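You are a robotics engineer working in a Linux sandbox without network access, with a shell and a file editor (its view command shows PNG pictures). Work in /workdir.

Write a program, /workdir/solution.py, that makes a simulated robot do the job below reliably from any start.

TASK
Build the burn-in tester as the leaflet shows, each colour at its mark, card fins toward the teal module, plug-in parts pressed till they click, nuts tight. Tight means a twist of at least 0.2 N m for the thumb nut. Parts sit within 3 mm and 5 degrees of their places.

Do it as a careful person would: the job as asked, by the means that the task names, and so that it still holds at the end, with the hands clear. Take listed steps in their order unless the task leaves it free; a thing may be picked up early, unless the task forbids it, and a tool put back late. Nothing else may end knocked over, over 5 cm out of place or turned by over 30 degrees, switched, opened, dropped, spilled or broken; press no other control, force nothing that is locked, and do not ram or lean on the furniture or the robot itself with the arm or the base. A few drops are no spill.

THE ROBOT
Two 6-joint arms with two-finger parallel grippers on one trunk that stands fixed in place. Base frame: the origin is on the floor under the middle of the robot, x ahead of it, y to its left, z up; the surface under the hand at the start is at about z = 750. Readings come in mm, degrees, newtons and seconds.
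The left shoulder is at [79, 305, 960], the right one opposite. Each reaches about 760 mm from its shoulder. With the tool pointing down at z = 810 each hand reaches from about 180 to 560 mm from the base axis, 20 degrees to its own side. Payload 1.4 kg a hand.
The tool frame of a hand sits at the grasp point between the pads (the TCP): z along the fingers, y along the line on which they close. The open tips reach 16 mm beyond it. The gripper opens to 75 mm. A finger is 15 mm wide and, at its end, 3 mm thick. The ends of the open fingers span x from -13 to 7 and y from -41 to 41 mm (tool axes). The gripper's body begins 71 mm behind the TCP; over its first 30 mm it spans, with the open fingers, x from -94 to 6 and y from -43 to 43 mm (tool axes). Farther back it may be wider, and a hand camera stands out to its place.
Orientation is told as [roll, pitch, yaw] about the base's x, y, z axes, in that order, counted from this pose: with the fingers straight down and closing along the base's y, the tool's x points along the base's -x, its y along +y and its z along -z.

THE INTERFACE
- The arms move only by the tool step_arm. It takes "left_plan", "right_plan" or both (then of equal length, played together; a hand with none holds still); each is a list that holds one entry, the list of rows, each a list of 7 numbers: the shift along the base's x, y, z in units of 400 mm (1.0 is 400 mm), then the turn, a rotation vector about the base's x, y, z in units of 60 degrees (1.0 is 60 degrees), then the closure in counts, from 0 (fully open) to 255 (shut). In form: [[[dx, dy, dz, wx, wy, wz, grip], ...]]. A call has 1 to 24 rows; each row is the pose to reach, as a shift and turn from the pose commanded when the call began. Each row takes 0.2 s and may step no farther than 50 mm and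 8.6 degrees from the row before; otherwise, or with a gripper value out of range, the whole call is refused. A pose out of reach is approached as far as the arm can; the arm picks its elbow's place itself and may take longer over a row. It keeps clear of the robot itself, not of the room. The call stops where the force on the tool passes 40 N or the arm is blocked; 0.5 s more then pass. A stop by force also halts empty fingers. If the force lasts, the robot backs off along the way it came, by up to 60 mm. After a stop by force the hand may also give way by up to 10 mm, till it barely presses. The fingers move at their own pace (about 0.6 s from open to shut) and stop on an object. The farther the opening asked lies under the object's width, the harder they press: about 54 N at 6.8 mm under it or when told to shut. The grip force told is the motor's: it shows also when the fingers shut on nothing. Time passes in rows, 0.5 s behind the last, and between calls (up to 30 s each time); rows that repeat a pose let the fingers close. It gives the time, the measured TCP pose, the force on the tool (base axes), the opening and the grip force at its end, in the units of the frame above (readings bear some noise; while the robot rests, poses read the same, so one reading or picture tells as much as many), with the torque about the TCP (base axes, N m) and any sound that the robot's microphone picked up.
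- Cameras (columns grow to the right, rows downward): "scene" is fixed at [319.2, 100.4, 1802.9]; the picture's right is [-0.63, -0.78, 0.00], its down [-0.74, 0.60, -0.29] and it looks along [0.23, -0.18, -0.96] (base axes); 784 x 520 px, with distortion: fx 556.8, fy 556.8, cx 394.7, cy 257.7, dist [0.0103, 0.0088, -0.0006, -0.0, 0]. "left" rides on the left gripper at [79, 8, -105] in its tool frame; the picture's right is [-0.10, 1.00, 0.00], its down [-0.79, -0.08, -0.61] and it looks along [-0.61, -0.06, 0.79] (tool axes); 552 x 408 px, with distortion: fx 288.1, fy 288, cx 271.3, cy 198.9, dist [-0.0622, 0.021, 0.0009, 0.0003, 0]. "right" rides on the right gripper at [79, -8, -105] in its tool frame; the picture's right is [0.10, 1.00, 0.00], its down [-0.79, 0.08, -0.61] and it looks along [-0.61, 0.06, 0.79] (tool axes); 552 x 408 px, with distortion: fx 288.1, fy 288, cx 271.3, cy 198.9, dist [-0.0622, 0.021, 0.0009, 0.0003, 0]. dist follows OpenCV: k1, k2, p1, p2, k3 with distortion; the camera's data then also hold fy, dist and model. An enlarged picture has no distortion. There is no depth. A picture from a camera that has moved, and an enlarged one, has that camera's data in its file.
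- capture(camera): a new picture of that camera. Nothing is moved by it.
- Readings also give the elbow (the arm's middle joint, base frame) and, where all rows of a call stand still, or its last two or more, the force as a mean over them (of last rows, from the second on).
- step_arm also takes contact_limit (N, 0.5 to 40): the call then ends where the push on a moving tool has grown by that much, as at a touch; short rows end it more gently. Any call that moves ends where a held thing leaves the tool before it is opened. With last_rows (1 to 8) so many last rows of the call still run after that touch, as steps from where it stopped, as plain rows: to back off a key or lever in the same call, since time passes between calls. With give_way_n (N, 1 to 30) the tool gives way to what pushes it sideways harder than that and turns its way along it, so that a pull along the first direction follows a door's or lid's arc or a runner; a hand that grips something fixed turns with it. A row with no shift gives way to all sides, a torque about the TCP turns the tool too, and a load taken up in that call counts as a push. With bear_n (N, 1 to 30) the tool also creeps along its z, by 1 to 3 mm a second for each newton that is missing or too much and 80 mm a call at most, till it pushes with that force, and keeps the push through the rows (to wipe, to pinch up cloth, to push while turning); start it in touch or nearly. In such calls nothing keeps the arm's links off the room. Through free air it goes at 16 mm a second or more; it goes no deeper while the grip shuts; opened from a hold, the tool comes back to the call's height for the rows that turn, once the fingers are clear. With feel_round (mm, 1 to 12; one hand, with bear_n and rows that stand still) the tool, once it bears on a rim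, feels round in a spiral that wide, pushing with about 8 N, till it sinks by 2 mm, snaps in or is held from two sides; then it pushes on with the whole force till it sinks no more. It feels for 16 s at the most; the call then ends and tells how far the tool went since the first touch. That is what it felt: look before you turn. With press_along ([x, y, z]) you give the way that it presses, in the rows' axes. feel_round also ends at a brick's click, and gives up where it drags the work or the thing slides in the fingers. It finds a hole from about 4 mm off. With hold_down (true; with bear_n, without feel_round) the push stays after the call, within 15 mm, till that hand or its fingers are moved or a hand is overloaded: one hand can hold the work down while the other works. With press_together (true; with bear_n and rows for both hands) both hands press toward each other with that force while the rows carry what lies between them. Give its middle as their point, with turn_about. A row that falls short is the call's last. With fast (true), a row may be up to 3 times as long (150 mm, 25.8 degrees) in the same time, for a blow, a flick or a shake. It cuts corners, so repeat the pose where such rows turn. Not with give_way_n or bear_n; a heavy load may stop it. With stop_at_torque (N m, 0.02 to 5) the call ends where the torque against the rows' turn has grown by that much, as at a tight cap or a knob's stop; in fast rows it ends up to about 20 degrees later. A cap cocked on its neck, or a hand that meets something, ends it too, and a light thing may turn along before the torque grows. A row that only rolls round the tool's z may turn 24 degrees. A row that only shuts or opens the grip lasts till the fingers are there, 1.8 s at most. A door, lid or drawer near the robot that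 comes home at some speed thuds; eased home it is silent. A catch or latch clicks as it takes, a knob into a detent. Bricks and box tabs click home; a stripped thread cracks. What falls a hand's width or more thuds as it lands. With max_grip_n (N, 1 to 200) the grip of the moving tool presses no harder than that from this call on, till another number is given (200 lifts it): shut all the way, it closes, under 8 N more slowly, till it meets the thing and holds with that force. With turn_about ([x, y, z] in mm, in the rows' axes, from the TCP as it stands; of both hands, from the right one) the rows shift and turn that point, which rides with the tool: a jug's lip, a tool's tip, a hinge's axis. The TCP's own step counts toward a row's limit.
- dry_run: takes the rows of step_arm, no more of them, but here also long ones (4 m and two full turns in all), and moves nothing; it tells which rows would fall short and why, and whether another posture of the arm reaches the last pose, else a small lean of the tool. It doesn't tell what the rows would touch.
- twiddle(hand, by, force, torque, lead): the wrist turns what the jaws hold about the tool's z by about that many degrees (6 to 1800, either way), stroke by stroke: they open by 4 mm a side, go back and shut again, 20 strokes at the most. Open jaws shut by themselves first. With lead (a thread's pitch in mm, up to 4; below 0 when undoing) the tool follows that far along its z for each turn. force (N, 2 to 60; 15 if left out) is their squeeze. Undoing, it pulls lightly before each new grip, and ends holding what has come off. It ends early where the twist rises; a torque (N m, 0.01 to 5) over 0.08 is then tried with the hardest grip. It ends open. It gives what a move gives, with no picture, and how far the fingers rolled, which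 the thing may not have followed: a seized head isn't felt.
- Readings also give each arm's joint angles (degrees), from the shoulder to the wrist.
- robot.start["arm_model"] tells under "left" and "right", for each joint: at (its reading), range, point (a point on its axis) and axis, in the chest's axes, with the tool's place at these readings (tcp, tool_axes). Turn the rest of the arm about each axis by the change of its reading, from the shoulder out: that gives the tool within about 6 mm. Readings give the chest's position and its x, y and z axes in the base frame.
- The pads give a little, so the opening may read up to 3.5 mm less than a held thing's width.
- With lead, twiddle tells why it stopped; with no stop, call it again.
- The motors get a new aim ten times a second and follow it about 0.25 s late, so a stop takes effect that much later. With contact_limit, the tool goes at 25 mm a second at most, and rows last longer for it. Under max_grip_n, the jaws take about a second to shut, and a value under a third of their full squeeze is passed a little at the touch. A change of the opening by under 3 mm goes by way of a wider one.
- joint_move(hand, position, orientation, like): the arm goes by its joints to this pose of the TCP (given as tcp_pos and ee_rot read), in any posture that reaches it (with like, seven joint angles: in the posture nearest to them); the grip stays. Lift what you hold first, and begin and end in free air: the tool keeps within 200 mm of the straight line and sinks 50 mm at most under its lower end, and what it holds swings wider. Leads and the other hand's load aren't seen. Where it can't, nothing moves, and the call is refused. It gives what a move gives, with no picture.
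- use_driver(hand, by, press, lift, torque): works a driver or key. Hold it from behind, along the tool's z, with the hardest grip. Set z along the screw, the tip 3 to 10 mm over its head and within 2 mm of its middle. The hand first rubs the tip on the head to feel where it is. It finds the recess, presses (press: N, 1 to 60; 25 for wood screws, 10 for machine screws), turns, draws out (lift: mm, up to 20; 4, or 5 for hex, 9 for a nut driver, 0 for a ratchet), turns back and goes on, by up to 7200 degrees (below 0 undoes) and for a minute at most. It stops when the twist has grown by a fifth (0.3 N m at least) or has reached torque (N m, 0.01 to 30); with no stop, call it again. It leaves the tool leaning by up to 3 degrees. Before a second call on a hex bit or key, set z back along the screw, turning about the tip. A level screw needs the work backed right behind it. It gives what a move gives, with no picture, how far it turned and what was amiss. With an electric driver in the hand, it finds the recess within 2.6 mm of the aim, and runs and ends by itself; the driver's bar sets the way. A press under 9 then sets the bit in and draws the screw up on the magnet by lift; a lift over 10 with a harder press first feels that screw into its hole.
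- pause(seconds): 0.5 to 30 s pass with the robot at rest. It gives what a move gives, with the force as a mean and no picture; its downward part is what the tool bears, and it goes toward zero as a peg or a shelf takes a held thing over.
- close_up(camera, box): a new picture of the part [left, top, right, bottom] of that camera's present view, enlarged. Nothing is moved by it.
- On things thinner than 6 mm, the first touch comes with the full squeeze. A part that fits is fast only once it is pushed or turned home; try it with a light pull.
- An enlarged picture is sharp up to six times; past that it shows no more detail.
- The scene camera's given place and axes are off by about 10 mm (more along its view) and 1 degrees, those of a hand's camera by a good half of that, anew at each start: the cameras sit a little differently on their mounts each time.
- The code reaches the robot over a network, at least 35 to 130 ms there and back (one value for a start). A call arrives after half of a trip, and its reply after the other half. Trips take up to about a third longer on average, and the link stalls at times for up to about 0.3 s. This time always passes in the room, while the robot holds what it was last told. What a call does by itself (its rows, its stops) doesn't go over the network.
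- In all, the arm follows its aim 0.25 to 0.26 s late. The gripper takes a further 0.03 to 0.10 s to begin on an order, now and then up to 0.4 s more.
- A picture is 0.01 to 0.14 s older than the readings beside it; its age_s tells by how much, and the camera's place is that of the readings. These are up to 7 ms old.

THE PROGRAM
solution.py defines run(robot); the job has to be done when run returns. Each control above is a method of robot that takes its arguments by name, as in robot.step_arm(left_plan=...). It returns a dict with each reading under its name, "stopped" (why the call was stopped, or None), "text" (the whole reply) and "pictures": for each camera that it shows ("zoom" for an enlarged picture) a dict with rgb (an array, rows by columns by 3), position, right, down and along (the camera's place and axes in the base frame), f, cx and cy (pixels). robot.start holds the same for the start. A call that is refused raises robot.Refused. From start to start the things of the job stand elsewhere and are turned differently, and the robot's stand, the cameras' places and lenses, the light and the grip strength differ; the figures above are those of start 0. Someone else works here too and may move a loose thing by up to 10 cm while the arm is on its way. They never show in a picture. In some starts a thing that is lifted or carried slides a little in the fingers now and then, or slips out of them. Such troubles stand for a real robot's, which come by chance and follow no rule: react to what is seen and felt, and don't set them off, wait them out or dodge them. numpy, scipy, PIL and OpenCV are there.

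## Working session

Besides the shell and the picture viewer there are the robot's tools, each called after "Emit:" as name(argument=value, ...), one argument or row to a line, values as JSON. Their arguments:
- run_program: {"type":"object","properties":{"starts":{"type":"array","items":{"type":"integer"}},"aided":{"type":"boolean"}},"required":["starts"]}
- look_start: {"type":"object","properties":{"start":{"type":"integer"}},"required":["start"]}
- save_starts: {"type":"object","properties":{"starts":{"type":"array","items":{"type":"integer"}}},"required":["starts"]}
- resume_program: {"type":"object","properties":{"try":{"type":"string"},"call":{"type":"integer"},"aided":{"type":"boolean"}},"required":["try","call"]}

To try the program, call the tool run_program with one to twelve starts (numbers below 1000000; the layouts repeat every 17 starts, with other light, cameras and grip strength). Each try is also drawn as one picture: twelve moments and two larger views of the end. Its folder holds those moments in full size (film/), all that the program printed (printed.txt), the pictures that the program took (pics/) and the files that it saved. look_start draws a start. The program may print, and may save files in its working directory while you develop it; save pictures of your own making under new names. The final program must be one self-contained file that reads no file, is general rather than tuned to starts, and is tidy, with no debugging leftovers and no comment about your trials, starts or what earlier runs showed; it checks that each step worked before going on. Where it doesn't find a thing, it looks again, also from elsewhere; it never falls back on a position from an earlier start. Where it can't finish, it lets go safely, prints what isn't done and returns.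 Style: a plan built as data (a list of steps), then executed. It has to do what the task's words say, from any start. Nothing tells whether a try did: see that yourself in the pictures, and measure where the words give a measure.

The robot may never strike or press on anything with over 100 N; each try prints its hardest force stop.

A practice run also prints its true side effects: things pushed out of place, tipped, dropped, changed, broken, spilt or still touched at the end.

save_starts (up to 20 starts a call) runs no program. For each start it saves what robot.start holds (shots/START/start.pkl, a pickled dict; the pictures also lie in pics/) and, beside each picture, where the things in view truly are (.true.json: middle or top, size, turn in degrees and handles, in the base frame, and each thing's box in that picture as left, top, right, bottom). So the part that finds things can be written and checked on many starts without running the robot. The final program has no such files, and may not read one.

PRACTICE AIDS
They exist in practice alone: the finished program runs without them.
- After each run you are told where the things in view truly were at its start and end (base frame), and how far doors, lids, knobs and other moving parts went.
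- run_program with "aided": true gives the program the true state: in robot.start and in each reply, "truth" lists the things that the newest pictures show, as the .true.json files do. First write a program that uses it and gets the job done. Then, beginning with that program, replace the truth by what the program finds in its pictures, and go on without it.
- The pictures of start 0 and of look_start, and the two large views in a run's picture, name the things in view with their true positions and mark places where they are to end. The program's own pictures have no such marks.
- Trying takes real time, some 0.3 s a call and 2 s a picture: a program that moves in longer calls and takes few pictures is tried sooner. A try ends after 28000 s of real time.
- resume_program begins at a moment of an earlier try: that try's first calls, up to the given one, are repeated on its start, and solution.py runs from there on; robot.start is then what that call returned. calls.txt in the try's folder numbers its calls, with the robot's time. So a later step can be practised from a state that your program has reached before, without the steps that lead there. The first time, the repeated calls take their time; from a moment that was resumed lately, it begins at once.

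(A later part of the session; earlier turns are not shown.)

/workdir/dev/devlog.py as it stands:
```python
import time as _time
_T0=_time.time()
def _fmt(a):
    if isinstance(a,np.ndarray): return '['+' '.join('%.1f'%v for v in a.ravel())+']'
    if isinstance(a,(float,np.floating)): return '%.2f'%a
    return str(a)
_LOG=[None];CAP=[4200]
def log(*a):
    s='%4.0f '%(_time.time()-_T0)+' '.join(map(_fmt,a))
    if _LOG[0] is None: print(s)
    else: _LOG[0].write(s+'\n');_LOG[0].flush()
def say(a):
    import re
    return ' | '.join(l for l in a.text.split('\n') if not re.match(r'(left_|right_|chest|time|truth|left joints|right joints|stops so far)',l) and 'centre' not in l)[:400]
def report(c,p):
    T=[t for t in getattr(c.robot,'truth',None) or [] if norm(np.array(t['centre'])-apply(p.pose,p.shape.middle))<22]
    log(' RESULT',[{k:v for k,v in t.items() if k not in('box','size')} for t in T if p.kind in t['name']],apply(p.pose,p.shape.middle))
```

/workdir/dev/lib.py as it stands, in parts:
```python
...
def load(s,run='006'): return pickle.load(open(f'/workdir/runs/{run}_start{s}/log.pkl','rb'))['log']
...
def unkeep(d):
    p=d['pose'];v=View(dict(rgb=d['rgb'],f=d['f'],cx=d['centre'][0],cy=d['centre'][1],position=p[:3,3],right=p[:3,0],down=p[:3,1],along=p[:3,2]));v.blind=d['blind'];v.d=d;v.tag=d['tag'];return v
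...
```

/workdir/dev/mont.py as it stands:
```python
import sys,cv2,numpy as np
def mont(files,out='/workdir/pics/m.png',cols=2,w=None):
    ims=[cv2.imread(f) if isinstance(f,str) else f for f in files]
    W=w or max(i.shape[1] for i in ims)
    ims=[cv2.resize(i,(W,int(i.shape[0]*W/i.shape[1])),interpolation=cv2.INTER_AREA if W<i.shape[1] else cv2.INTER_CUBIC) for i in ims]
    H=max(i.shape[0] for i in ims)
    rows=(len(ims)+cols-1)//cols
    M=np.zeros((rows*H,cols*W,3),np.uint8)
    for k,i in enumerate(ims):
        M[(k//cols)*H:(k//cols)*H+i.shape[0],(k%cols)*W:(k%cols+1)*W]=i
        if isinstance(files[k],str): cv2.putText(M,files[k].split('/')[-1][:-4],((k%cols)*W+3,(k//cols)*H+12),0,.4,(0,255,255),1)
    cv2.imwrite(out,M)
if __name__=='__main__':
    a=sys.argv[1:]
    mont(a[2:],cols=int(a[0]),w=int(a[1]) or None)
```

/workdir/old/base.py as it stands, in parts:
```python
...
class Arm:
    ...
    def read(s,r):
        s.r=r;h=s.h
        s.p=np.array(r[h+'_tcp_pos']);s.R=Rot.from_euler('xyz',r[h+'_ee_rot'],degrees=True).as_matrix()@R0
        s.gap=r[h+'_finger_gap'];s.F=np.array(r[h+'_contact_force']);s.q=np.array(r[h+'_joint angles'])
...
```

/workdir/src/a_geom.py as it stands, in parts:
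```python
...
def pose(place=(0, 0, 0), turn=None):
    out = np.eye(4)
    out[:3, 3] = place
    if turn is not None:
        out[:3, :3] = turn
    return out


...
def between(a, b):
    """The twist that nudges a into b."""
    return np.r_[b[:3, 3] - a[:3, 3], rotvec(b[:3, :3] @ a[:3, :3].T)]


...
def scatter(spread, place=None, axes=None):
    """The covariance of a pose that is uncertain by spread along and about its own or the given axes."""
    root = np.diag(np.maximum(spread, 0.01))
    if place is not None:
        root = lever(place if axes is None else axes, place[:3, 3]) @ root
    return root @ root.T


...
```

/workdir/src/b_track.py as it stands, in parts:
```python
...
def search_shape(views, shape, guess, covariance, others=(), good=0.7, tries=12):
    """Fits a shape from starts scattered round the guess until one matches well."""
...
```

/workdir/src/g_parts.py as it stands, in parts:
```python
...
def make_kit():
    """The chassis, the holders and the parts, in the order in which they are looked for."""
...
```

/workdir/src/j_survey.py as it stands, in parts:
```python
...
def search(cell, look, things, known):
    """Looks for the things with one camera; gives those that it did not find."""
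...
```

Emit:
run_program(
  starts=[1003,1004,1006,1002,1005,1008,1010,1013,1018],
  aided=true,
)

```text
start 1003: the program ran to its end; ended at 224 s after 172 calls; force stops 0; side effects: none; picture: runs/043_start1003/film.png
truly, at the start (base frame, mm): retaining bar middle [696.0, -336.0, 766.0], turned -83.0 degrees; fan cartridge middle [590.0, 283.0, 784.0], turned -56.0 degrees; fan cartridge middle [643.0, 203.0, 784.0], turned -56.0 degrees; plug-in relay middle [554.0, -280.0, 767.0], turned -127.0 degrees; plug-in relay middle [562.0, -387.0, 767.0], turned -125.0 degrees; power module middle [614.0, -304.0, 763.0], turned -98.0 degrees; network module middle [619.0, -240.0, 763.0], turned -76.0 degrees; red computer card middle [474.0, 170.0, 786.0], turned -90.0 degrees; yellow computer card middle [473.0, 106.0, 786.0], turned -90.0 degrees; green computer card middle [474.0, 234.0, 786.0], turned -90.0 degrees; white computer card middle [473.0, 138.0, 786.0], turned -90.0 degrees; orange computer card middle [474.0, 202.0, 786.0], turned -90.0 degrees; purple blade fuse middle [479.0, -288.0, 764.0], turned -109.0 degrees; orange blade fuse middle [491.0, -254.0, 764.0], turned -109.0 degrees; orange blade fuse middle [467.0, -322.0, 764.0], turned -109.0 degrees; purple blade fuse middle [444.0, -391.0, 764.0], turned -109.0 degrees
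truly, at the end (base frame, mm): retaining bar middle [696.0, -336.0, 766.0], turned -83.0 degrees; fan cartridge middle [590.0, 283.0, 784.0], turned -56.0 degrees; fan cartridge middle [643.0, 203.0, 784.0], turned -56.0 degrees; plug-in relay middle [554.0, -280.0, 767.0], turned -127.0 degrees; plug-in relay middle [458.0, -178.0, 781.0], turned -91.0 degrees; power module middle [614.0, -304.0, 763.0], turned -98.0 degrees; network module middle [619.0, -240.0, 763.0], turned -76.0 degrees; red computer card middle [474.0, 170.0, 786.0], turned -90.0 degrees; yellow computer card middle [473.0, 106.0, 786.0], turned -90.0 degrees; green computer card middle [474.0, 234.0, 786.0], turned -90.0 degrees; white computer card middle [473.0, 138.0, 786.0], turned -90.0 degrees; orange computer card middle [474.0, 202.0, 786.0], turned -90.0 degrees; purple blade fuse middle [478.0, -288.0, 764.0], turned -108.0 degrees; orange blade fuse middle [363.0, -114.0, 765.0], turned -91.0 degrees; orange blade fuse middle [466.0, -322.0, 764.0], turned -109.0 degrees; purple blade fuse middle [444.0, -391.0, 764.0], turned -108.0 degrees
done

start 1004: the program ran to its end; ended at 269 s after 205 calls; force stops 0; side effects: none; picture: runs/043_start1004/film.png
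truly, at the start (base frame, mm): retaining bar middle [644.0, -331.0, 766.0], turned -100.0 degrees; fan cartridge middle [572.0, 279.0, 784.0], turned -86.0 degrees; fan cartridge middle [579.0, 183.0, 784.0], turned -86.0 degrees; plug-in relay middle [466.0, -262.0, 767.0], turned -115.0 degrees; plug-in relay middle [597.0, -463.0, 767.0], turned -89.0 degrees; power module middle [573.0, -285.0, 763.0], turned -95.0 degrees; network module middle [567.0, -225.0, 763.0], turned -88.0 degrees; red computer card middle [435.0, 204.0, 786.0], turned -94.0 degrees; yellow computer card middle [430.0, 140.0, 786.0], turned -94.0 degrees; green computer card middle [439.0, 268.0, 786.0], turned -94.0 degrees; white computer card middle [432.0, 172.0, 786.0], turned -94.0 degrees; orange computer card middle [437.0, 236.0, 786.0], turned -94.0 degrees; purple blade fuse middle [395.0, -208.0, 764.0], turned -104.0 degrees; orange blade fuse middle [404.0, -173.0, 764.0], turned -104.0 degrees; orange blade fuse middle [386.0, -243.0, 764.0], turned -104.0 degrees; purple blade fuse middle [369.0, -313.0, 764.0], turned -104.0 degrees
truly, at the end (base frame, mm): retaining bar middle [644.0, -331.0, 766.0], turned -100.0 degrees; fan cartridge middle [572.0, 279.0, 784.0], turned -86.0 degrees; fan cartridge middle [579.0, 183.0, 784.0], turned -86.0 degrees; plug-in relay middle [449.0, -132.0, 777.0], turned -63.0 degrees; plug-in relay middle [597.0, -463.0, 767.0], turned -89.0 degrees; power module middle [573.0, -285.0, 763.0], turned -95.0 degrees; network module middle [567.0, -225.0, 763.0], turned -88.0 degrees; red computer card middle [435.0, 204.0, 786.0], turned -94.0 degrees; yellow computer card middle [430.0, 140.0, 786.0], turned -94.0 degrees;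 green computer card middle [439.0, 268.0, 786.0], turned -94.0 degrees; white computer card middle [432.0, 172.0, 786.0], turned -94.0 degrees; orange computer card middle [437.0, 236.0, 786.0], turned -94.0 degrees; purple blade fuse middle [394.0, -223.0, 764.0], turned -105.0 degrees; orange blade fuse middle [403.0, -188.0, 764.0], turned -104.0 degrees; orange blade fuse middle [371.0, -71.0, 765.0], turned -90.0 degrees; purple blade fuse middle [368.0, -327.0, 764.0], turned -104.0 degrees
done

start 1006: the program ran to its end; ended at 251 s after 180 calls; force stops 0; side effects: none; picture: runs/043_start1006/film.png
truly, at the start (base frame, mm): retaining bar middle [652.0, -340.0, 766.0], turned -87.0 degrees; fan cartridge middle [693.0, 201.0, 784.0], turned -95.0 degrees; fan cartridge middle [684.0, 106.0, 784.0], turned -95.0 degrees; plug-in relay middle [545.0, -410.0, 767.0], turned -63.0 degrees; plug-in relay middle [695.0, -491.0, 767.0], turned -97.0 degrees; power module middle [581.0, -343.0, 763.0], turned -82.0 degrees; network module middle [575.0, -286.0, 763.0], turned -102.0 degrees; red computer card middle [539.0, 189.0, 786.0], turned -97.0 degrees; yellow computer card middle [531.0, 126.0, 786.0], turned -97.0 degrees; green computer card middle [546.0, 253.0, 786.0], turned -97.0 degrees; white computer card middle [535.0, 157.0, 786.0], turned -97.0 degrees; orange computer card middle [543.0, 221.0, 786.0], turned -97.0 degrees; purple blade fuse middle [455.0, -319.0, 764.0], turned -91.0 degrees; orange blade fuse middle [456.0, -283.0, 764.0], turned -91.0 degrees; orange blade fuse middle [455.0, -355.0, 764.0], turned -91.0 degrees; purple blade fuse middle [454.0, -427.0, 764.0], turned -91.0 degrees
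truly, at the end (base frame, mm): retaining bar middle [652.0, -340.0, 766.0], turned -87.0 degrees; fan cartridge middle [693.0, 201.0, 784.0], turned -95.0 degrees; fan cartridge middle [684.0, 106.0, 784.0], turned -95.0 degrees; plug-in relay middle [462.0, -176.0, 783.0], turned -93.0 degrees; plug-in relay middle [695.0, -491.0, 767.0], turned -97.0 degrees; power module middle [581.0, -343.0, 763.0], turned -82.0 degrees; network module middle [575.0, -286.0, 763.0], turned -102.0 degrees; red computer card middle [539.0, 189.0, 786.0], turned -97.0 degrees; yellow computer card middle [531.0, 126.0, 786.0], turned -97.0 degrees; green computer card middle [546.0, 253.0, 786.0], turned -97.0 degrees; white computer card middle [535.0, 157.0, 786.0], turned -97.0 degrees; orange computer card middle [543.0, 221.0, 786.0], turned -97.0 degrees; purple blade fuse middle [456.0, -319.0, 764.0], turned -91.0 degrees; orange blade fuse middle [355.0, -115.0, 772.0], turned -91.0 degrees; orange blade fuse middle [455.0, -355.0, 764.0], turned -91.0 degrees; purple blade fuse middle [454.0, -427.0, 764.0], turned -91.0 degrees
done

start 1002: the program ran to its end; ended at 385 s after 274 calls; force stops 0; side effects: none; picture: runs/043_start1002/film.png
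truly, at the start (base frame, mm): retaining bar middle [672.0, -398.0, 766.0], turned -91.0 degrees; fan cartridge middle [634.0, 212.0, 784.0], turned -73.0 degrees; fan cartridge middle [662.0, 120.0, 784.0], turned -73.0 degrees; plug-in relay middle [625.0, -386.0, 767.0], turned -97.0 degrees; plug-in relay middle [570.0, -466.0, 767.0], turned -100.0 degrees; power module middle [561.0, -354.0, 763.0], turned -99.0 degrees; network module middle [568.0, -265.0, 763.0], turned -90.0 degrees; red computer card middle [516.0, 184.0, 786.0], turned -86.0 degrees; yellow computer card middle [520.0, 120.0, 786.0], turned -86.0 degrees; green computer card middle [511.0, 248.0, 786.0], turned -86.0 degrees; white computer card middle [518.0, 152.0, 786.0], turned -86.0 degrees; orange computer card middle [514.0, 216.0, 786.0], turned -86.0 degrees; purple blade fuse middle [474.0, -318.0, 764.0], turned -97.0 degrees; orange blade fuse middle [479.0, -282.0, 764.0], turned -97.0 degrees; orange blade fuse middle [470.0, -354.0, 764.0], turned -97.0 degrees; orange blade fuse middle [465.0, -389.0, 764.0], turned -97.0 degrees
truly, at the end (base frame, mm): retaining bar middle [404.0, -76.0, 834.0], turned -93.0 degrees; fan cartridge middle [634.0, 212.0, 784.0], turned -73.0 degrees; fan cartridge middle [662.0, 120.0, 784.0], turned -73.0 degrees; plug-in relay middle [456.0, 27.0, 780.0], turned -93.0 degrees; plug-in relay middle [444.0, -185.0, 780.0], turned -94.0 degrees; power module middle [353.0, 32.0, 776.0], turned -93.0 degrees; network module middle [341.0, -179.0, 776.0], turned -93.0 degrees; red computer card middle [516.0, 184.0, 786.0], turned -86.0 degrees; yellow computer card middle [520.0, 120.0, 786.0], turned -86.0 degrees; green computer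 card middle [511.0, 248.0, 786.0], turned -86.0 degrees; white computer card middle [518.0, 152.0, 786.0], turned -86.0 degrees; orange computer card middle [514.0, 216.0, 786.0], turned -86.0 degrees; purple blade fuse middle [474.0, -318.0, 764.0], turned -97.0 degrees; orange blade fuse middle [479.0, -282.0, 764.0], turned -97.0 degrees; orange blade fuse middle [470.0, -354.0, 764.0], turned -97.0 degrees; purple blade fuse middle [461.0, -425.0, 764.0], turned -97.0 degrees
fit relay 2 of 2: the relay is not where it was
fit bar 1 of 1: the bar slipped out of the fingers
fit bar 1 of 1: the fingers missed the bar
done

start 1005: the program ran to its end; ended at 325 s after 250 calls; force stops 0; side effects: none; picture: runs/043_start1005/film.png
truly, at the start (base frame, mm): retaining bar middle [645.0, -339.0, 766.0], turned -100.0 degrees; fan cartridge middle [625.0, 235.0, 784.0], turned -57.0 degrees; fan cartridge middle [677.0, 154.0, 784.0], turned -57.0 degrees; plug-in relay middle [520.0, -374.0, 767.0], turned -67.0 degrees; plug-in relay middle [498.0, -297.0, 767.0], turned -82.0 degrees; power module middle [561.0, -308.0, 763.0], turned -87.0 degrees; network module middle [577.0, -222.0, 763.0], turned -90.0 degrees; red computer card middle [411.0, 201.0, 786.0], turned -95.0 degrees; yellow computer card middle [405.0, 138.0, 786.0], turned -95.0 degrees; green computer card middle [417.0, 265.0, 786.0], turned -95.0 degrees; white computer card middle [408.0, 169.0, 786.0], turned -95.0 degrees; orange computer card middle [414.0, 233.0, 786.0], turned -95.0 degrees; purple blade fuse middle [421.0, -207.0, 764.0], turned -89.0 degrees; orange blade fuse middle [421.0, -171.0, 764.0], turned -89.0 degrees; orange blade fuse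 middle [422.0, -243.0, 764.0], turned -89.0 degrees; purple blade fuse middle [422.0, -315.0, 764.0], turned -89.0 degrees
truly, at the end (base frame, mm): retaining bar middle [401.0, -25.0, 834.0], turned -90.0 degrees; fan cartridge middle [625.0, 235.0, 784.0], turned -57.0 degrees; fan cartridge middle [677.0, 154.0, 784.0], turned -57.0 degrees; plug-in relay middle [447.0, -131.0, 780.0], turned -91.0 degrees; plug-in relay middle [448.0, 81.0, 780.0], turned -91.0 degrees; power module middle [345.0, 82.0, 776.0], turned -91.0 degrees; network module middle [344.0, -130.0, 776.0], turned -91.0 degrees; red computer card middle [411.0, 201.0, 786.0], turned -95.0 degrees; yellow computer card middle [405.0, 138.0, 786.0], turned -95.0 degrees; green computer card middle [417.0, 265.0, 786.0], turned -95.0 degrees; white computer card middle [408.0, 169.0, 786.0], turned -95.0 degrees; orange computer card middle [414.0, 233.0, 786.0], turned -95.0 degrees; purple blade fuse middle [421.0, -218.0, 764.0], turned -89.0 degrees; orange blade fuse middle [421.0, -182.0, 764.0], turned -89.0 degrees; orange blade fuse middle [422.0, -254.0, 764.0], turned -89.0 degrees; purple blade fuse middle [423.0, -326.0, 764.0], turned -88.0 degrees
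fit relay 1 of 2: the relay is not where it was
fit bar 1 of 1: the bar slipped out of the fingers
done

start 1008: the program ran to its end; ended at 335 s after 236 calls; force stops 0; side effects: none; picture: runs/043_start1008/film.png
truly, at the start (base frame, mm): retaining bar middle [644.0, -344.0, 766.0], turned -93.0 degrees; fan cartridge middle [566.0, 256.0, 784.0], turned -60.0 degrees; fan cartridge middle [613.0, 172.0, 784.0], turned -60.0 degrees; plug-in relay middle [563.0, -358.0, 767.0], turned -92.0 degrees; plug-in relay middle [553.0, -451.0, 767.0], turned -50.0 degrees; power module middle [568.0, -285.0, 763.0], turned -89.0 degrees; network module middle [557.0, -220.0, 763.0], turned -94.0 degrees; red computer card middle [407.0, 193.0, 786.0], turned -124.0 degrees; yellow computer card middle [372.0, 140.0, 786.0], turned -124.0 degrees; green computer card middle [443.0, 247.0, 786.0], turned -124.0 degrees; white computer card middle [390.0, 167.0, 786.0], turned -124.0 degrees; orange computer card middle [425.0, 220.0, 786.0], turned -124.0 degrees; purple blade fuse middle [368.0, -256.0, 764.0], turned -65.0 degrees; orange blade fuse middle [353.0, -223.0, 764.0], turned -65.0 degrees; orange blade fuse middle [383.0, -288.0, 764.0], turned -65.0 degrees; purple blade fuse middle [413.0, -354.0, 764.0], turned -65.0 degrees
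truly, at the end (base frame, mm): retaining bar middle [404.0, -49.0, 834.0], turned -90.0 degrees; fan cartridge middle [566.0, 256.0, 784.0], turned -60.0 degrees; fan cartridge middle [613.0, 172.0, 784.0], turned -60.0 degrees; plug-in relay middle [449.0, -154.0, 780.0], turned -91.0 degrees; plug-in relay middle [451.0, 58.0, 780.0], turned -91.0 degrees; power module middle [348.0, 58.0, 776.0], turned -91.0 degrees; network module middle [346.0, -154.0, 776.0], turned -90.0 degrees; red computer card middle [407.0, 193.0, 786.0], turned -124.0 degrees; yellow computer card middle [372.0, 140.0, 786.0], turned -124.0 degrees; green computer card middle [443.0, 247.0, 786.0], turned -124.0 degrees; white computer card middle [390.0, 167.0, 786.0], turned -124.0 degrees; orange computer card middle [425.0, 220.0, 786.0], turned -124.0 degrees; purple blade fuse middle [368.0, -256.0, 764.0], turned -65.0 degrees; orange blade fuse middle [353.0, -223.0, 764.0], turned -65.0 degrees; orange blade fuse middle [383.0, -288.0, 764.0], turned -65.0 degrees; purple blade fuse middle [413.0, -354.0, 764.0], turned -65.0 degrees
fit bar 1 of 1: the bar slipped out of the fingers
done

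start 1010: the program ran to its end; ended at 362 s after 269 calls; force stops 0; side effects: none; picture: runs/043_start1010/film.png
truly, at the start (base frame, mm): retaining bar middle [649.0, -316.0, 766.0], turned -104.0 degrees; fan cartridge middle [620.0, 235.0, 784.0], turned -81.0 degrees; fan cartridge middle [636.0, 140.0, 784.0], turned -81.0 degrees; plug-in relay middle [493.0, -287.0, 767.0], turned -83.0 degrees; plug-in relay middle [464.0, -445.0, 767.0], turned -80.0 degrees; power module middle [562.0, -303.0, 763.0], turned -97.0 degrees; network module middle [560.0, -222.0, 763.0], turned -87.0 degrees; red computer card middle [431.0, 206.0, 786.0], turned -95.0 degrees; yellow computer card middle [425.0, 143.0, 786.0], turned -95.0 degrees; green computer card middle [437.0, 270.0, 786.0], turned -95.0 degrees; white computer card middle [428.0, 174.0, 786.0], turned -95.0 degrees; orange computer card middle [434.0, 238.0, 786.0], turned -95.0 degrees; purple blade fuse middle [389.0, -241.0, 764.0], turned -111.0 degrees; orange blade fuse middle [402.0, -208.0, 764.0], turned -111.0 degrees; orange blade fuse middle [376.0, -275.0, 764.0], turned -111.0 degrees; purple blade fuse middle [351.0, -342.0, 764.0], turned -111.0 degrees
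truly, at the end (base frame, mm): retaining bar middle [410.0, -33.0, 834.0], turned 89.0 degrees; fan cartridge middle [620.0, 235.0, 784.0], turned -81.0 degrees; fan cartridge middle [636.0, 140.0, 784.0], turned -81.0 degrees; plug-in relay middle [455.0, -139.0, 780.0], turned -90.0 degrees; plug-in relay middle [457.0, 73.0, 780.0], turned -91.0 degrees; power module middle [354.0, 74.0, 776.0], turned -90.0 degrees; network module middle [352.0, -138.0, 776.0], turned -91.0 degrees; red computer card middle [431.0, 206.0, 786.0], turned -95.0 degrees; yellow computer card middle [425.0, 143.0, 786.0], turned -95.0 degrees; green computer card middle [437.0, 270.0, 786.0], turned -95.0 degrees; white computer card middle [428.0, 174.0, 786.0], turned -95.0 degrees; orange computer card middle [434.0, 238.0, 786.0], turned -95.0 degrees; purple blade fuse middle [389.0, -241.0, 764.0], turned -111.0 degrees; orange blade fuse middle [402.0, -208.0, 764.0], turned -111.0 degrees; thumb nut middle [695.0, -188.0, 757.0], turned -95.0 degrees; thumb nut middle [739.0, -178.0, 757.0], turned -116.0 degrees
fit relay 2 of 2: the fingers missed the relay
fit bar 1 of 1: the bar slipped out of the fingers
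done

start 1013: the program ran to its end; ended at 350 s after 251 calls; force stops 0; side effects: none; picture: runs/043_start1013/film.png
truly, at the start (base frame, mm): retaining bar middle [651.0, -361.0, 766.0], turned -92.0 degrees; fan cartridge middle [705.0, 82.0, 784.0], turned -89.0 degrees; fan cartridge middle [706.0, -14.0, 784.0], turned -89.0 degrees; plug-in relay middle [538.0, -417.0, 767.0], turned -73.0 degrees; plug-in relay middle [579.0, -473.0, 767.0], turned -117.0 degrees; power module middle [573.0, -348.0, 763.0], turned -94.0 degrees; network module middle [582.0, -269.0, 763.0], turned -90.0 degrees; red computer card middle [503.0, 147.0, 786.0], turned -89.0 degrees; yellow computer card middle [505.0, 83.0, 786.0], turned -89.0 degrees; green computer card middle [502.0, 211.0, 786.0], turned -89.0 degrees; white computer card middle [504.0, 115.0, 786.0], turned -89.0 degrees; orange computer card middle [503.0, 179.0, 786.0], turned -89.0 degrees; purple blade fuse middle [451.0, -346.0, 764.0], turned -106.0 degrees; orange blade fuse middle [461.0, -312.0, 764.0], turned -106.0 degrees; purple blade fuse middle [420.0, -450.0, 764.0], turned -106.0 degrees; orange blade fuse middle [430.0, -415.0, 764.0], turned -106.0 degrees
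truly, at the end (base frame, mm): retaining bar middle [401.0, -97.0, 834.0], turned 87.0 degrees; fan cartridge middle [705.0, 82.0, 784.0], turned -89.0 degrees; fan cartridge middle [706.0, -14.0, 784.0], turned -89.0 degrees; plug-in relay middle [441.0, -206.0, 780.0], turned -93.0 degrees; plug-in relay middle [451.0, 6.0, 780.0], turned -93.0 degrees; power module middle [349.0, 11.0, 776.0], turned -93.0 degrees; network module middle [338.0, -201.0, 776.0], turned -93.0 degrees; red computer card middle [503.0, 147.0, 786.0], turned -89.0 degrees; yellow computer card middle [505.0, 83.0, 786.0], turned -89.0 degrees; green computer card middle [502.0, 211.0, 786.0], turned -89.0 degrees; white computer card middle [504.0, 115.0, 786.0], turned -89.0 degrees; orange computer card middle [503.0, 179.0, 786.0], turned -89.0 degrees; purple blade fuse middle [451.0, -346.0, 764.0], turned -106.0 degrees; orange blade fuse middle [461.0, -312.0, 764.0], turned -106.0 degrees; orange blade fuse middle [441.0, -381.0, 764.0], turned -106.0 degrees; purple blade fuse middle [420.0, -450.0, 764.0], turned -106.0 degrees
fit bar 1 of 1: the bar slipped out of the fingers
done

start 1018: the program ran to its end; ended at 677 s after 550 calls; force stops 0; side effects: none; picture: runs/043_start1018/film.png
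truly, at the start (base frame, mm): retaining bar middle [656.0, -364.0, 766.0], turned -79.0 degrees; fan cartridge middle [614.0, 248.0, 784.0], turned -78.0 degrees; fan cartridge middle [634.0, 154.0, 784.0], turned -78.0 degrees; plug-in relay middle [569.0, -401.0, 767.0], turned -79.0 degrees; plug-in relay middle [659.0, -487.0, 767.0], turned -80.0 degrees; power module middle [555.0, -351.0, 763.0], turned -84.0 degrees; network module middle [578.0, -291.0, 763.0], turned -89.0 degrees; red computer card middle [504.0, 173.0, 786.0], turned -74.0 degrees; yellow computer card middle [521.0, 111.0, 786.0], turned -74.0 degrees; green computer card middle [487.0, 234.0, 786.0], turned -74.0 degrees; white computer card middle [512.0, 142.0, 786.0], turned -74.0 degrees; orange computer card middle [495.0, 203.0, 786.0], turned -74.0 degrees; purple blade fuse middle [449.0, -350.0, 764.0], turned -119.0 degrees; orange blade fuse middle [466.0, -319.0, 764.0], turned -119.0 degrees; orange blade fuse middle [431.0, -382.0, 764.0], turned -119.0 degrees; purple blade fuse middle [396.0, -444.0, 764.0], turned -119.0 degrees
truly, at the end (base frame, mm): retaining bar middle [400.0, -101.0, 782.0], turned -90.0 degrees; fan cartridge middle [614.0, 248.0, 784.0], turned -78.0 degrees; fan cartridge middle [634.0, 154.0, 784.0], turned -78.0 degrees; plug-in relay middle [465.0, -191.0, 780.0], turned -90.0 degrees; plug-in relay middle [467.0, 21.0, 780.0], turned -90.0 degrees; power module middle [364.0, 22.0, 776.0], turned -91.0 degrees; network module middle [361.0, -190.0, 776.0], turned -90.0 degrees; red computer card middle [504.0, 173.0, 786.0], turned -74.0 degrees; yellow computer card middle [521.0, 111.0, 786.0], turned -74.0 degrees; green computer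 card middle [487.0, 234.0, 786.0], turned -74.0 degrees; white computer card middle [512.0, 142.0, 786.0], turned -74.0 degrees; orange computer card middle [495.0, 203.0, 786.0], turned -74.0 degrees; purple blade fuse middle [449.0, -350.0, 764.0], turned -119.0 degrees; orange blade fuse middle [466.0, -319.0, 764.0], turned -119.0 degrees; orange blade fuse middle [431.0, -382.0, 764.0], turned -119.0 degrees; purple blade fuse middle [396.0, -444.0, 764.0], turned -119.0 degrees
fit bar 1 of 1: the bar slipped out of the fingers
fit bar 1 of 1: the bar slipped out of the fingers
fit bar 1 of 1: the bar is nowhere to be seen
fit bar 1 of 1: the bar is nowhere to be seen
fit bar 1 of 1: the bar is nowhere to be seen
fit bar 1 of 1: the bar is nowhere to be seen
fit bar 1 of 1: the bar is nowhere to be seen
NOT DONE 20 fit bar 1 of 1
```

```bash
cd /workdir; for s in 1003 1004 1006; do echo == $s; grep -E "XX|press|down" runs/043_start$s/log.txt | sed "s/'name': '[a-z -]*', //; s/'foot_top_z'.*\]}/}/" | cut -c1-190; done
```

```text
== 1003
 211  down [0.8 1.0 3.1 0.2 -0.1 -0.1] [3.7 0.9 3.1] 0
 213  press [0.8 -0.0 0.6 0.1 -0.3 -0.2] [3.8 1.6 6.8] 0
 214  press [-0.1 0.3 -1.9 -0.0 -0.1 -0.0] [1.3 0.7 13.4] 1
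 219 XX relay clicked [0.3 0.0 1.7 0.2 6.7 -0.2] [{'centre': [462.0, -178.0, 781.0], 'yaw': -92.0, 'tilt': 7, }] 1
 222 XX hold 27.00 [-0.5 -0.7 -0.3 -0.3 0.0 0.0]
 225 XX turned [-12.2 -0.4 -2.4 -0.6 -19.7 0.1] [-2.6 -1.0 8.7] [0.1 0.0 0.1] 
 231 XX relay turned [0.3 -0.1 2.9 -0.3 -13.0 -0.4] [{'centre': [457.0, -178.0, 781.0], 'yaw': -91.0, 'tilt': 12, }] 1
 234 XX hold 27.00 [1.1 -0.8 1.8 0.1 0.0 -0.2]
 235 XX pull 4 [0.6 0.5 0.6 -0.1 0.0 0.1] [-0.5 0.3 -2.8] 27.00 
 237 XX pull 8 [0.9 0.0 1.7 0.3 -0.0 -0.0] [1.6 -0.3 -6.7] 27.00 
 238 XX pull 12 [16.8 5.3 16.6 1.3 -3.3 0.1] [3.1 1.2 -2.2] 27.00 heard: pop
 240 XX []
 243 XX back [-0.3 0.6 -3.3 -0.1 0.5 0.4] [-4.3 -1.3 14.4] 
 248 XX relay after pull [0.3 0.2 2.5 0.1 -10.8 0.1] [{'centre': [458.0, -178.0, 781.0], 'yaw': -91.0, 'tilt': 11, }] 1
 282  down [-0.4 -0.8 5.1 0.0 -0.1 -0.2] [-1.8 -1.3 5.0] 1
 284  press [-1.2 -2.1 3.9 -0.4 0.2 -0.5] [-2.6 -1.2 7.5] 0
 287  press [-1.7 -3.2 0.6 -0.7 0.2 -0.4] [2.5 0.6 13.0] 1
 293 XX fuse clicked [-0.8 0.2 1.7 3.6 1.1 -1.2] [{'centre': [346.0, -122.0, 774.0], 'yaw': -92.0, 'tilt': 4, }] 2
 297 XX hold 4.30 [-1.2 -0.7 -1.3 0.1 0.1 -0.1]
 303 XX turned [-2.3 7.4 -0.3 -18.1 0.7 0.2] [-1.6 -1.7 11.4] [0.1 0.1 0.1] 
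 310 XX fuse turned [-0.4 0.9 4.3 -2.7 0.3 -0.7] [{'centre': [346.0, -120.0, 775.0], 'yaw': -91.0, 'tilt': 12, }] 2
 315 XX hold 4.30 [-1.7 -0.5 -1.2 -0.0 0.1 0.2]
 317 XX pull 4 [0.3 0.2 0.5 -0.1 -0.2 -0.0] [-1.3 -1.0 -2.6] 4.30 
 319 XX pull 8 [0.8 0.3 0.9 -0.1 -0.4 -0.1] [2.3 0.9 -4.7] 4.30 
 320 XX pull 12 [8.2 6.6 8.0 0.6 -1.6 -0.1] [-0.1 0.0 -2.6] 4.30 heard: pop
 321 XX [{'centre': [354.0, -113.0, 783.0], 'yaw': -92.0, 'tilt': 11, }]
 325 XX back [3.3 3.9 -2.7 0.7 -0.7 0.2] [0.9 0.8 15.8] 
 334 XX fuse after pull [-7.6 -1.3 -1.1 3.6 4.6 -3.0] [] 2
== 1004
 225  down [1.3 -1.1 4.7 -0.2 -0.3 0.1] [-1.1 -0.8 4.8] 0
 227  press [1.4 -3.3 0.3 -0.5 -0.2 0.2] [-7.3 -2.5 8.4] 0
 228  press [0.3 -1.4 -2.5 -0.6 -0.4 0.4] [2.1 0.1 13.1] 1
 235 XX relay clicked [0.3 -0.1 1.7 -0.8 5.0 0.2] [{'centre': [472.0, -130.0, 781.0], 'yaw': -90.0, 'tilt': 6, }] 1
 239 XX top [-3.2 -0.3 -0.7 -0.4 0.6 -0.1] [0.7 -0.4 9.0] 
 240 XX top [-4.4 -0.8 -3.7 -0.7 0.9 -0.1] [3.7 1.0 18.7] 
 243 XX top [-7.7 -3.3 -7.1 -1.3 1.8 -0.2] [-2.0 -0.5 25.5] 
 248 XX relay top pressed [0.3 -0.1 1.0 -0.7 -0.6 0.5] [{'centre': [471.0, -130.0, 780.0], 'yaw': -89.0, 'tilt': 1, }] 1
 252 XX hold 27.10 [-0.0 -1.9 -0.3 -0.2 -0.1 0.0]
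 257 XX turned [-12.7 0.1 -1.2 -0.7 -19.5 -0.1] [1.8 0.2 12.0] [-0.1 0.1 0.1] 
 263 XX relay turned [0.3 -0.2 4.3 -1.5 -19.8 -0.2] [{'centre': [465.0, -130.0, 782.0], 'yaw': -90.0, 'tilt': 19, }] 1
 268 XX hold 27.10 [-0.2 -1.2 -0.0 -0.0 0.1 0.0]
 270 XX pull 4 [0.3 0.9 1.2 0.2 -0.0 0.0] [-3.2 -1.8 -4.1] 27.10 
 272 XX pull 8 [1.0 -0.2 2.3 0.5 -0.1 0.1] [1.2 0.7 -5.2] 27.10 
 274 XX pull 12 [24.5 11.6 30.9 3.4 -6.2 0.1] [-2.0 -1.1 -0.7] 27.10 heard: pop
 275 XX []
 278 XX back [1.6 2.9 -1.1 0.8 -0.4 0.3] [-1.9 -1.3 15.5] 
 287 XX relay after pull [-0.8 1.1 -7.4 -3.3 -7.4 -2.3] [{'centre': [449.0, -132.0, 777.0], 'yaw': -63.0, 'tilt': 100, }] 1
 321  down [0.2 0.6 5.8 0.0 -0.1 0.1] [-1.5 -2.1 4.5] 1
 323  press [-1.2 -0.5 2.5 -0.5 -0.1 0.2] [-1.7 -0.3 8.3] 0
 324  press [-2.0 -2.4 -0.5 -0.8 -0.0 0.1] [3.0 1.6 10.8] 1
 331 XX fuse clicked [-0.5 0.1 0.5 2.5 -0.1 -0.3] [{'centre': [354.0, -77.0, 774.0], 'yaw': -90.0, 'tilt': 3, }] 2
 336 XX top [-1.7 -0.8 0.1 -0.9 0.2 0.1] [2.1 0.9 10.0] 
 337 XX top [-2.5 -2.0 -2.1 -1.4 0.1 0.2] [2.6 2.2 18.5] 
 339 XX top [-5.5 -3.9 -4.6 -2.2 0.7 0.1] [0.8 1.5 25.1] 
 345 XX fuse top pressed [-0.3 0.2 0.4 1.8 -2.0 0.9] [{'centre': [354.0, -77.0, 774.0], 'yaw': -89.0, 'tilt': 3, }] 2
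 348 XX hold 4.30 [-1.4 -0.8 -1.9 -0.4 0.2 0.1]
 352 XX turned [-2.7 7.5 -0.5 -18.3 0.7 -0.1] [-0.3 -1.6 11.6] [-0.0 0.0 0.0] 
 359 XX fuse turned [-0.4 0.9 4.0 -3.3 0.3 -0.6] [{'centre': [355.0, -75.0, 776.0], 'yaw': -90.0, 'tilt': 15, }] 2
 363 XX hold 4.30 [-0.9 -0.0 -0.4 -0.2 0.2 -0.1]
 365 XX pull 4 [0.3 0.2 0.8 -0.0 -0.1 -0.0] [-1.3 -1.5 -2.5] 4.30 
 367 XX pull 8 [0.9 0.3 2.6 -0.1 -0.1 -0.1] [-1.2 -1.3 -5.0] 4.30 
 369 XX pull 12 [19.3 15.9 21.3 3.7 -4.3 -0.2] [0.2 -0.6 0.3] 4.30 heard: pop
 370 XX []
 373 XX back [1.3 2.1 -3.7 -0.2 -0.5 0.1] [-2.4 -1.8 13.0] 
 381 XX fuse after pull [-4.0 -0.7 -1.9 5.3 -7.3 -0.9] [] 2
== 1006
 209  down [0.4 0.5 4.5 0.4 -0.3 -0.2] [0.2 0.1 1.1] 0
 212  press [-0.0 0.5 0.3 0.4 -0.4 -0.1] [3.9 0.5 8.3] 0
 214  press [-1.0 1.7 -1.7 0.5 -0.2 0.1] [4.1 1.1 10.6] 1
 219 XX relay clicked [0.3 -0.0 1.5 0.4 5.3 -0.1] [{'centre': [465.0, -176.0, 781.0], 'yaw': -92.0, 'tilt': 6, }] 1
 224 XX top [-4.1 -1.1 -0.4 -0.4 0.7 0.1] [1.8 1.3 10.3] 
 225 XX top [-5.4 -0.6 -2.6 -0.3 0.9 0.1] [1.7 0.4 18.4] 
 227 XX top [-8.4 -1.3 -5.2 -0.3 1.8 0.1] [0.2 0.1 25.7] 
 234 XX relay top pressed [0.2 -0.0 0.9 0.0 -1.2 0.1] [{'centre': [463.0, -176.0, 780.0], 'yaw': -91.0, 'tilt': 1, }] 1
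 237 XX hold 26.90 [1.6 -0.8 -0.3 -0.1 -0.2 -0.1]
 242 XX turned [-10.3 0.2 0.0 -0.5 -20.0 -0.2] [3.7 1.5 9.9] [0.0 0.1 0.0] 
 248 XX relay turned [0.3 -0.2 4.1 -1.2 -20.1 -0.2] [{'centre': [458.0, -176.0, 782.0], 'yaw': -91.0, 'tilt': 20, }] 1
 252 XX hold 27.10 [1.0 -0.9 0.8 -0.1 0.3 -0.1]
 254 XX pull 4 [0.0 1.2 1.3 -0.1 0.0 0.2] [2.3 0.5 -3.6] 27.10 
 255 XX pull 8 [12.8 3.9 15.8 0.8 -2.7 0.1] [1.3 1.4 -0.8] 27.10 heard: pop
 257 XX []
 260 XX back [0.7 0.9 -2.7 0.5 0.4 -0.0] [-0.4 -1.3 12.6] 
 267 XX relay after pull [0.8 -0.4 5.5 -0.3 -16.5 0.2] [{'centre': [461.0, -176.0, 782.0], 'yaw': -91.0, 'tilt': 17, }] 1
 300  down [-0.5 -0.3 5.4 0.2 -0.2 -0.0] [-0.7 -0.3 7.2] 1
 302  press [-1.6 -1.1 3.7 0.6 -0.0 0.2] [2.6 2.0 6.7] 0
 305  press [-3.8 -2.4 0.4 0.4 0.4 0.6] [-0.1 0.3 10.5] 1
 313 XX fuse clicked [-0.1 -0.1 1.3 3.4 -0.5 0.1] [{'centre': [348.0, -120.0, 774.0], 'yaw': -91.0, 'tilt': 5, }] 2
 319 XX top [-1.3 -2.0 -0.1 -0.2 0.3 -0.1] [-1.4 -1.0 10.1] 
 321 XX top [-3.0 -1.4 -1.4 -0.4 0.5 -0.1] [2.1 1.5 20.5] 
 322 XX top [-6.1 -3.0 -3.8 -0.5 1.3 -0.0] [0.9 0.8 24.9] 
 330 XX fuse top pressed [-0.2 0.1 0.6 -0.0 -1.4 0.2] [{'centre': [348.0, -120.0, 774.0], 'yaw': -91.0, 'tilt': 1, }] 2
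 333 XX hold 4.40 [-1.0 -1.7 -0.5 -0.2 0.0 0.1]
 338 XX turned [-2.0 7.5 2.0 -17.9 1.0 -0.2] [0.5 0.4 13.8] [0.1 0.1 0.1] 
 345 XX fuse turned [-0.5 1.0 4.8 -3.1 1.0 -0.6] [{'centre': [349.0, -118.0, 776.0], 'yaw': -91.0, 'tilt': 15, }] 2
 348 XX hold 4.40 [-1.7 -0.1 -0.8 -0.5 -0.1 0.2]
 350 XX pull 4 [1.0 0.1 0.6 -0.3 -0.3 -0.2] [1.6 1.1 -2.3] 4.40 
 352 XX pull 8 [1.6 -0.5 2.0 -0.4 -0.5 -0.3] [2.0 0.5 -3.9] 4.40 
 354 XX pull 12 [19.2 10.7 19.0 2.0 -4.1 -0.3] [1.6 1.5 -0.7] 4.40 heard: pop
 355 XX []
 360 XX back [2.0 3.3 -3.5 0.3 -0.6 0.3] [0.2 0.1 12.5] 
 367 XX fuse after pull [1.9 -0.4 -3.8 0.7 8.9 -0.1] [{'centre': [355.0, -115.0, 772.0], 'yaw': -91.0, 'tilt': 6, }] 2
```

```bash
cd /workdir; grep -v -E "miss |locate (chassis|card|fan|fuse|bar rest|nut)" runs/043_start1018/log.txt | grep -A50 "STEP 20" | cut -c1-150; grep -v miss runs/043_start1010/log.txt | grep -A12 "STEP 6" | cut -c1-150
```

```text
 389 #### STEP 20 fit bar 1 of 1
 389 CHECKPOINT 20 194
 392 == stage bar right 0 -19 [350.0 -340.0 0.0 0.0 0.0 -45.0]
 396   resync left [1.8 0.2 -2.6 -0.3 0.2 -0.2] [-0.9 0.7 -2.8 0.4 0.1 0.2]
 402 inspect bar right 0.88 215 [1.9 4.0 0.1 0.9 -0.2 0.5]
 404  at [-0.7 -0.1 0.6 0.3 0.1 0.1] [-5.1 0.2 0.3]
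 405  gripped [0.4 -0.3 0.2 -0.1 -0.1 -0.3] 22.80
 408  lifted 22.80
 410 TROUBLE fit bar 1 of 1 the bar slipped out of the fingers
 413   resync right [-0.4 -0.2 0.8 0.1 0.2 0.1] [0.0 0.0 0.0 0.0 0.0 0.0]
 438   locate bar 0.77 0.90 0.91 417 0.91 [500.0 -354.7 0.4 0.2 -0.9 -8.5]
 439   rested 0 0.92 [500.0 -354.9 -0.0 0.1 -0.8 -8.5]
 439   rested 6 0.92 [500.0 -354.9 0.0 0.1 -0.8 -8.5]
 439   rested 12 0.92 [500.0 -354.9 0.0 0.1 -0.8 -8.5]
 439   rested 30 0.69 [502.1 -341.2 -0.0 0.3 -0.8 -8.5]
 439   rested 50 0.48 [503.2 -333.8 0.0 0.1 -0.9 -8.5]
 440   rested 70 0.18 [486.8 -319.6 1.2 1.2 10.8 -6.6]
 440  FOUND bar 2.77 [500.0 -354.9 754.5] [0.0 0.0 1.0]
 440 ==  bar right 22 6 8.66
 445 inspect bar right 0.95 261 [-0.4 3.2 -1.7 0.3 -0.5 -0.2]
 448  at [0.5 0.6 1.3 -0.2 -0.3 -0.2] [-2.0 -1.1 2.1]
 451  gripped [0.8 0.9 1.9 0.0 -0.3 0.3] 21.10
 452  lifted 21.10
 458  in hand 0.92 160 [0.0 0.2 0.2 -0.1 -0.8 0.4]
 459 right chassis 0.94 701 [-1.0 1.4 -0.3 0.1 -0.2 0.0] 1.47
 459 DROP at row 0
 462 TROUBLE fit bar 1 of 1 the bar slipped out of the fingers
 466   resync right [0.5 -0.4 3.2 0.3 -0.4 0.2] [0.0 0.0 0.0 0.0 0.0 0.0]
 564 TROUBLE fit bar 1 of 1 the bar is nowhere to be seen
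 659 TROUBLE fit bar 1 of 1 the bar is nowhere to be seen
 762 TROUBLE fit bar 1 of 1 the bar is nowhere to be seen
 860 TROUBLE fit bar 1 of 1 the bar is nowhere to be seen
 962 TROUBLE fit bar 1 of 1 the bar is nowhere to be seen
 962 CHECKPOINT fail20 545
 260 #### STEP 6 fit relay 2 of 2
 260 CHECKPOINT 6 124
 260 ==  relay right 28 12 0.00
 265 inspect relay right 1.00 150 [4.5 -3.3 -0.6 -0.0 0.4 -0.7]
 268  at [-0.1 1.3 0.7 -0.1 -0.1 -0.1] [2.4 -2.2 1.6]
 270  gripped [-0.6 1.0 -0.7 -0.1 0.2 -0.1] 0.00
 283   locate chassis 0.87 0.86 0.90 988 0.90 [399.8 -36.7 -0.7 -0.0 0.2 -1.5]
 290   locate card rack 0.86 0.90 0.73 340 0.73 [437.2 204.0 -0.4 3.2 -0.8 -5.7]
 293   locate fan tray 0.97 0.97 0.99 616 0.99 [633.3 179.7 -0.2 0.1 0.1 8.4]
 296   locate fuse strip 0.91 0.94 0.96 1022 0.96 [374.1 -279.6 -0.6 -0.1 -0.0 -21.8]
 299   locate bar rest 0.96 0.90 0.91 464 0.91 [646.3 -325.2 -0.3 -0.2 -0.5 -14.9]
 301   locate relay 0.60 0.80 0.97 139 0.97 [557.8 -470.2 -0.2 -0.2 -0.0 9.5]
 303   locate nut 0.94 0.95 1.00 137 1.00 [694.1 -197.3 -0.2 0.1 -0.0 -0.6]
```

```bash
cd /workdir; cat dev/held.py
```

```text
"""re-runs measure_held on the kept pictures"""
from h import *
import lib,collections
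def cases(run):
    L=open(f'/workdir/runs/{run}/log.txt').read().split('\n');rows=[];new=False
    for i,l in enumerate(L):
        if ' lifted ' in l: new=True
        m=re.search(r' in hand ([\d.]+) (\d+) \[(.*)\]',l)
        if m:
            d=np.array(m[3].split(),float);m2=re.search(r'loose ([\d.]+) (\d+) \[(.*)\]',L[i+1]);ok=float(m[1])>.45
            if m2 and float(m2[1])>max(.5,float(m[1])+.15): d=np.array(m2[3].split(),float);ok=True
            rows.append((new,d*ok));new=False
    V=views_of(run,'held ');assert len(V)==len(rows),(len(V),len(rows))
    for v,(new,d) in zip(V,rows):
        if new:
            f=inv(v.d['tool'])@v.d['bodies'][0][1];g=pose(f[:3,3]-d[:3],rot(-d[3:])@f[:3,:3]);n=0
        n+=1
        if n<=2: yield v,g,n,d
class O: pass
if __name__=='__main__':
  D=collections.defaultdict(list);lib._LOG[0]=open('/dev/null','w');K={t.name:t for t in make_kit()}
  for run in sys.argv[2:]:
    for v,g,n,d in cases('030_start'+run):
        if not re.search(sys.argv[1],v.tag): continue
        a=O();c=O();a.held=K[v.tag[5:]];a.pose=v.d['tool'];a.gripped=a.in_hand=g;c.bodies=lambda:[v.d['bodies'][1]]+v.d['others']
        measure_held(c,a,v);w=between(g,a.in_hand)
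        if norm(w[:3])>3 or norm(w[3:])>2.5: print(run,v.tag,n,w.round(1),'old',d)
        D[a.held.kind,round(v.d['gap']/10),n].append((-0.57*w[0]+0.82*w[2],0.82*w[0]+0.57*w[2],w[1],w[4]))
  for k in sorted(D):
    a=np.array(D[k]);print(k,len(a),'along,across,y,pitch',np.median(a,0),'sd',a.std(0),'max',np.abs(a).max(0))
```

```bash
cd /workdir; cat > /tmp/t7.py <<'EOF'
from h import *
import lib,glob
lib._LOG[0]=open('/dev/null','w');K={t.name:t for t in make_kit()}
runs=[r.split('/')[-1] for r in sorted(glob.glob('/workdir/runs/03[15]_*')+glob.glob('/workdir/runs/042_*'))]
for run in runs:
    L=[l for l in open(f'/workdir/runs/{run}/log.txt').read().split('\n') if ' in hand ' in l]
    F=[f for f in sorted(glob.glob(f'/workdir/runs/{run}/kept/*.pkl'))];k=0
    for f in F:
        d=pickle.load(open(f,'rb'))
        if not d['tag'].startswith('held '): continue
        m=re.search(r' in hand ([\d.]+) (\d+) \[(.*)\]',L[k]);k+=1
        if float(m[1])>0.7: continue
        v=unkeep(d);part=K[d['tag'][5:]];guess=d['guess'];pads=d['tool']@pose(PAD);out=[]
        for slide,sag,turn,tries in((0.7,1.2,0.4,4),(2,4,0.4,6),(2,4,6,8)):
            cov=scatter((slide,0.3,slide,0.6,turn,0.6),guess,pads)+scatter((0,0,sag,0,0,0))
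            fit=search_shape([v],part.shape,guess,cov,[d['bodies'][1]]+d['others'],0.8,tries);w=between(inv(d['tool'])@guess,inv(d['tool'])@fit.pose)
            out.append('%.2f %3d [%4.1f %4.1f p%5.1f]'%(fit.share,fit.count,w[0],w[2],w[4]))
        print(run[4:],f[-7:-4],d['tag'][5:].ljust(12),' | '.join(out))
EOF
timeout 570 dev/py /tmp/t7.py > /tmp/t7.out; wc -l /tmp/t7.out; awk '{n=split($0,a,"|"); split(a[3],c," "); split(a[2],b," "); m=split(a[1],d," "); for(i=1;i<=m;i++) if(d[i] ~ /^[01]\.[0-9][0-9]$/){c1=d[i+1];break}; if(c[1]>0.7 && c[2]>1.2*c1) print}' /tmp/t7.out | cut -c1-140
```

```text
116 /tmp/t7.out
start36 055 fan          0.64  47 [-0.9  1.1 p -0.2] | 0.79  48 [-1.6  2.3 p -0.1] | 0.95  64 [13.3 -7.8 p 24.0]
start40 097 green card   0.72  80 [ 0.7 -1.0 p  0.5] | 0.91 116 [-1.0  0.8 p -0.1] | 0.91 116 [-1.1  0.9 p -0.1]
start48 035 relay        0.71  67 [ 4.0  9.1 p  0.3] | 0.76  67 [ 0.3 17.0 p -0.2] | 1.00 115 [ 0.2 13.3 p -9.1]
start48 036 relay        0.49  51 [ 0.7  2.9 p -0.1] | 0.63  66 [-4.1  9.1 p -0.4] | 0.97 111 [-4.0  5.4 p -8.6]
start59 093 purple fuse  0.23  15 [ 3.0  5.5 p -0.0] | 0.44  36 [25.7 -42.4 p  0.3] | 0.83  37 [-1.3 -2.0 p  0.1]
```

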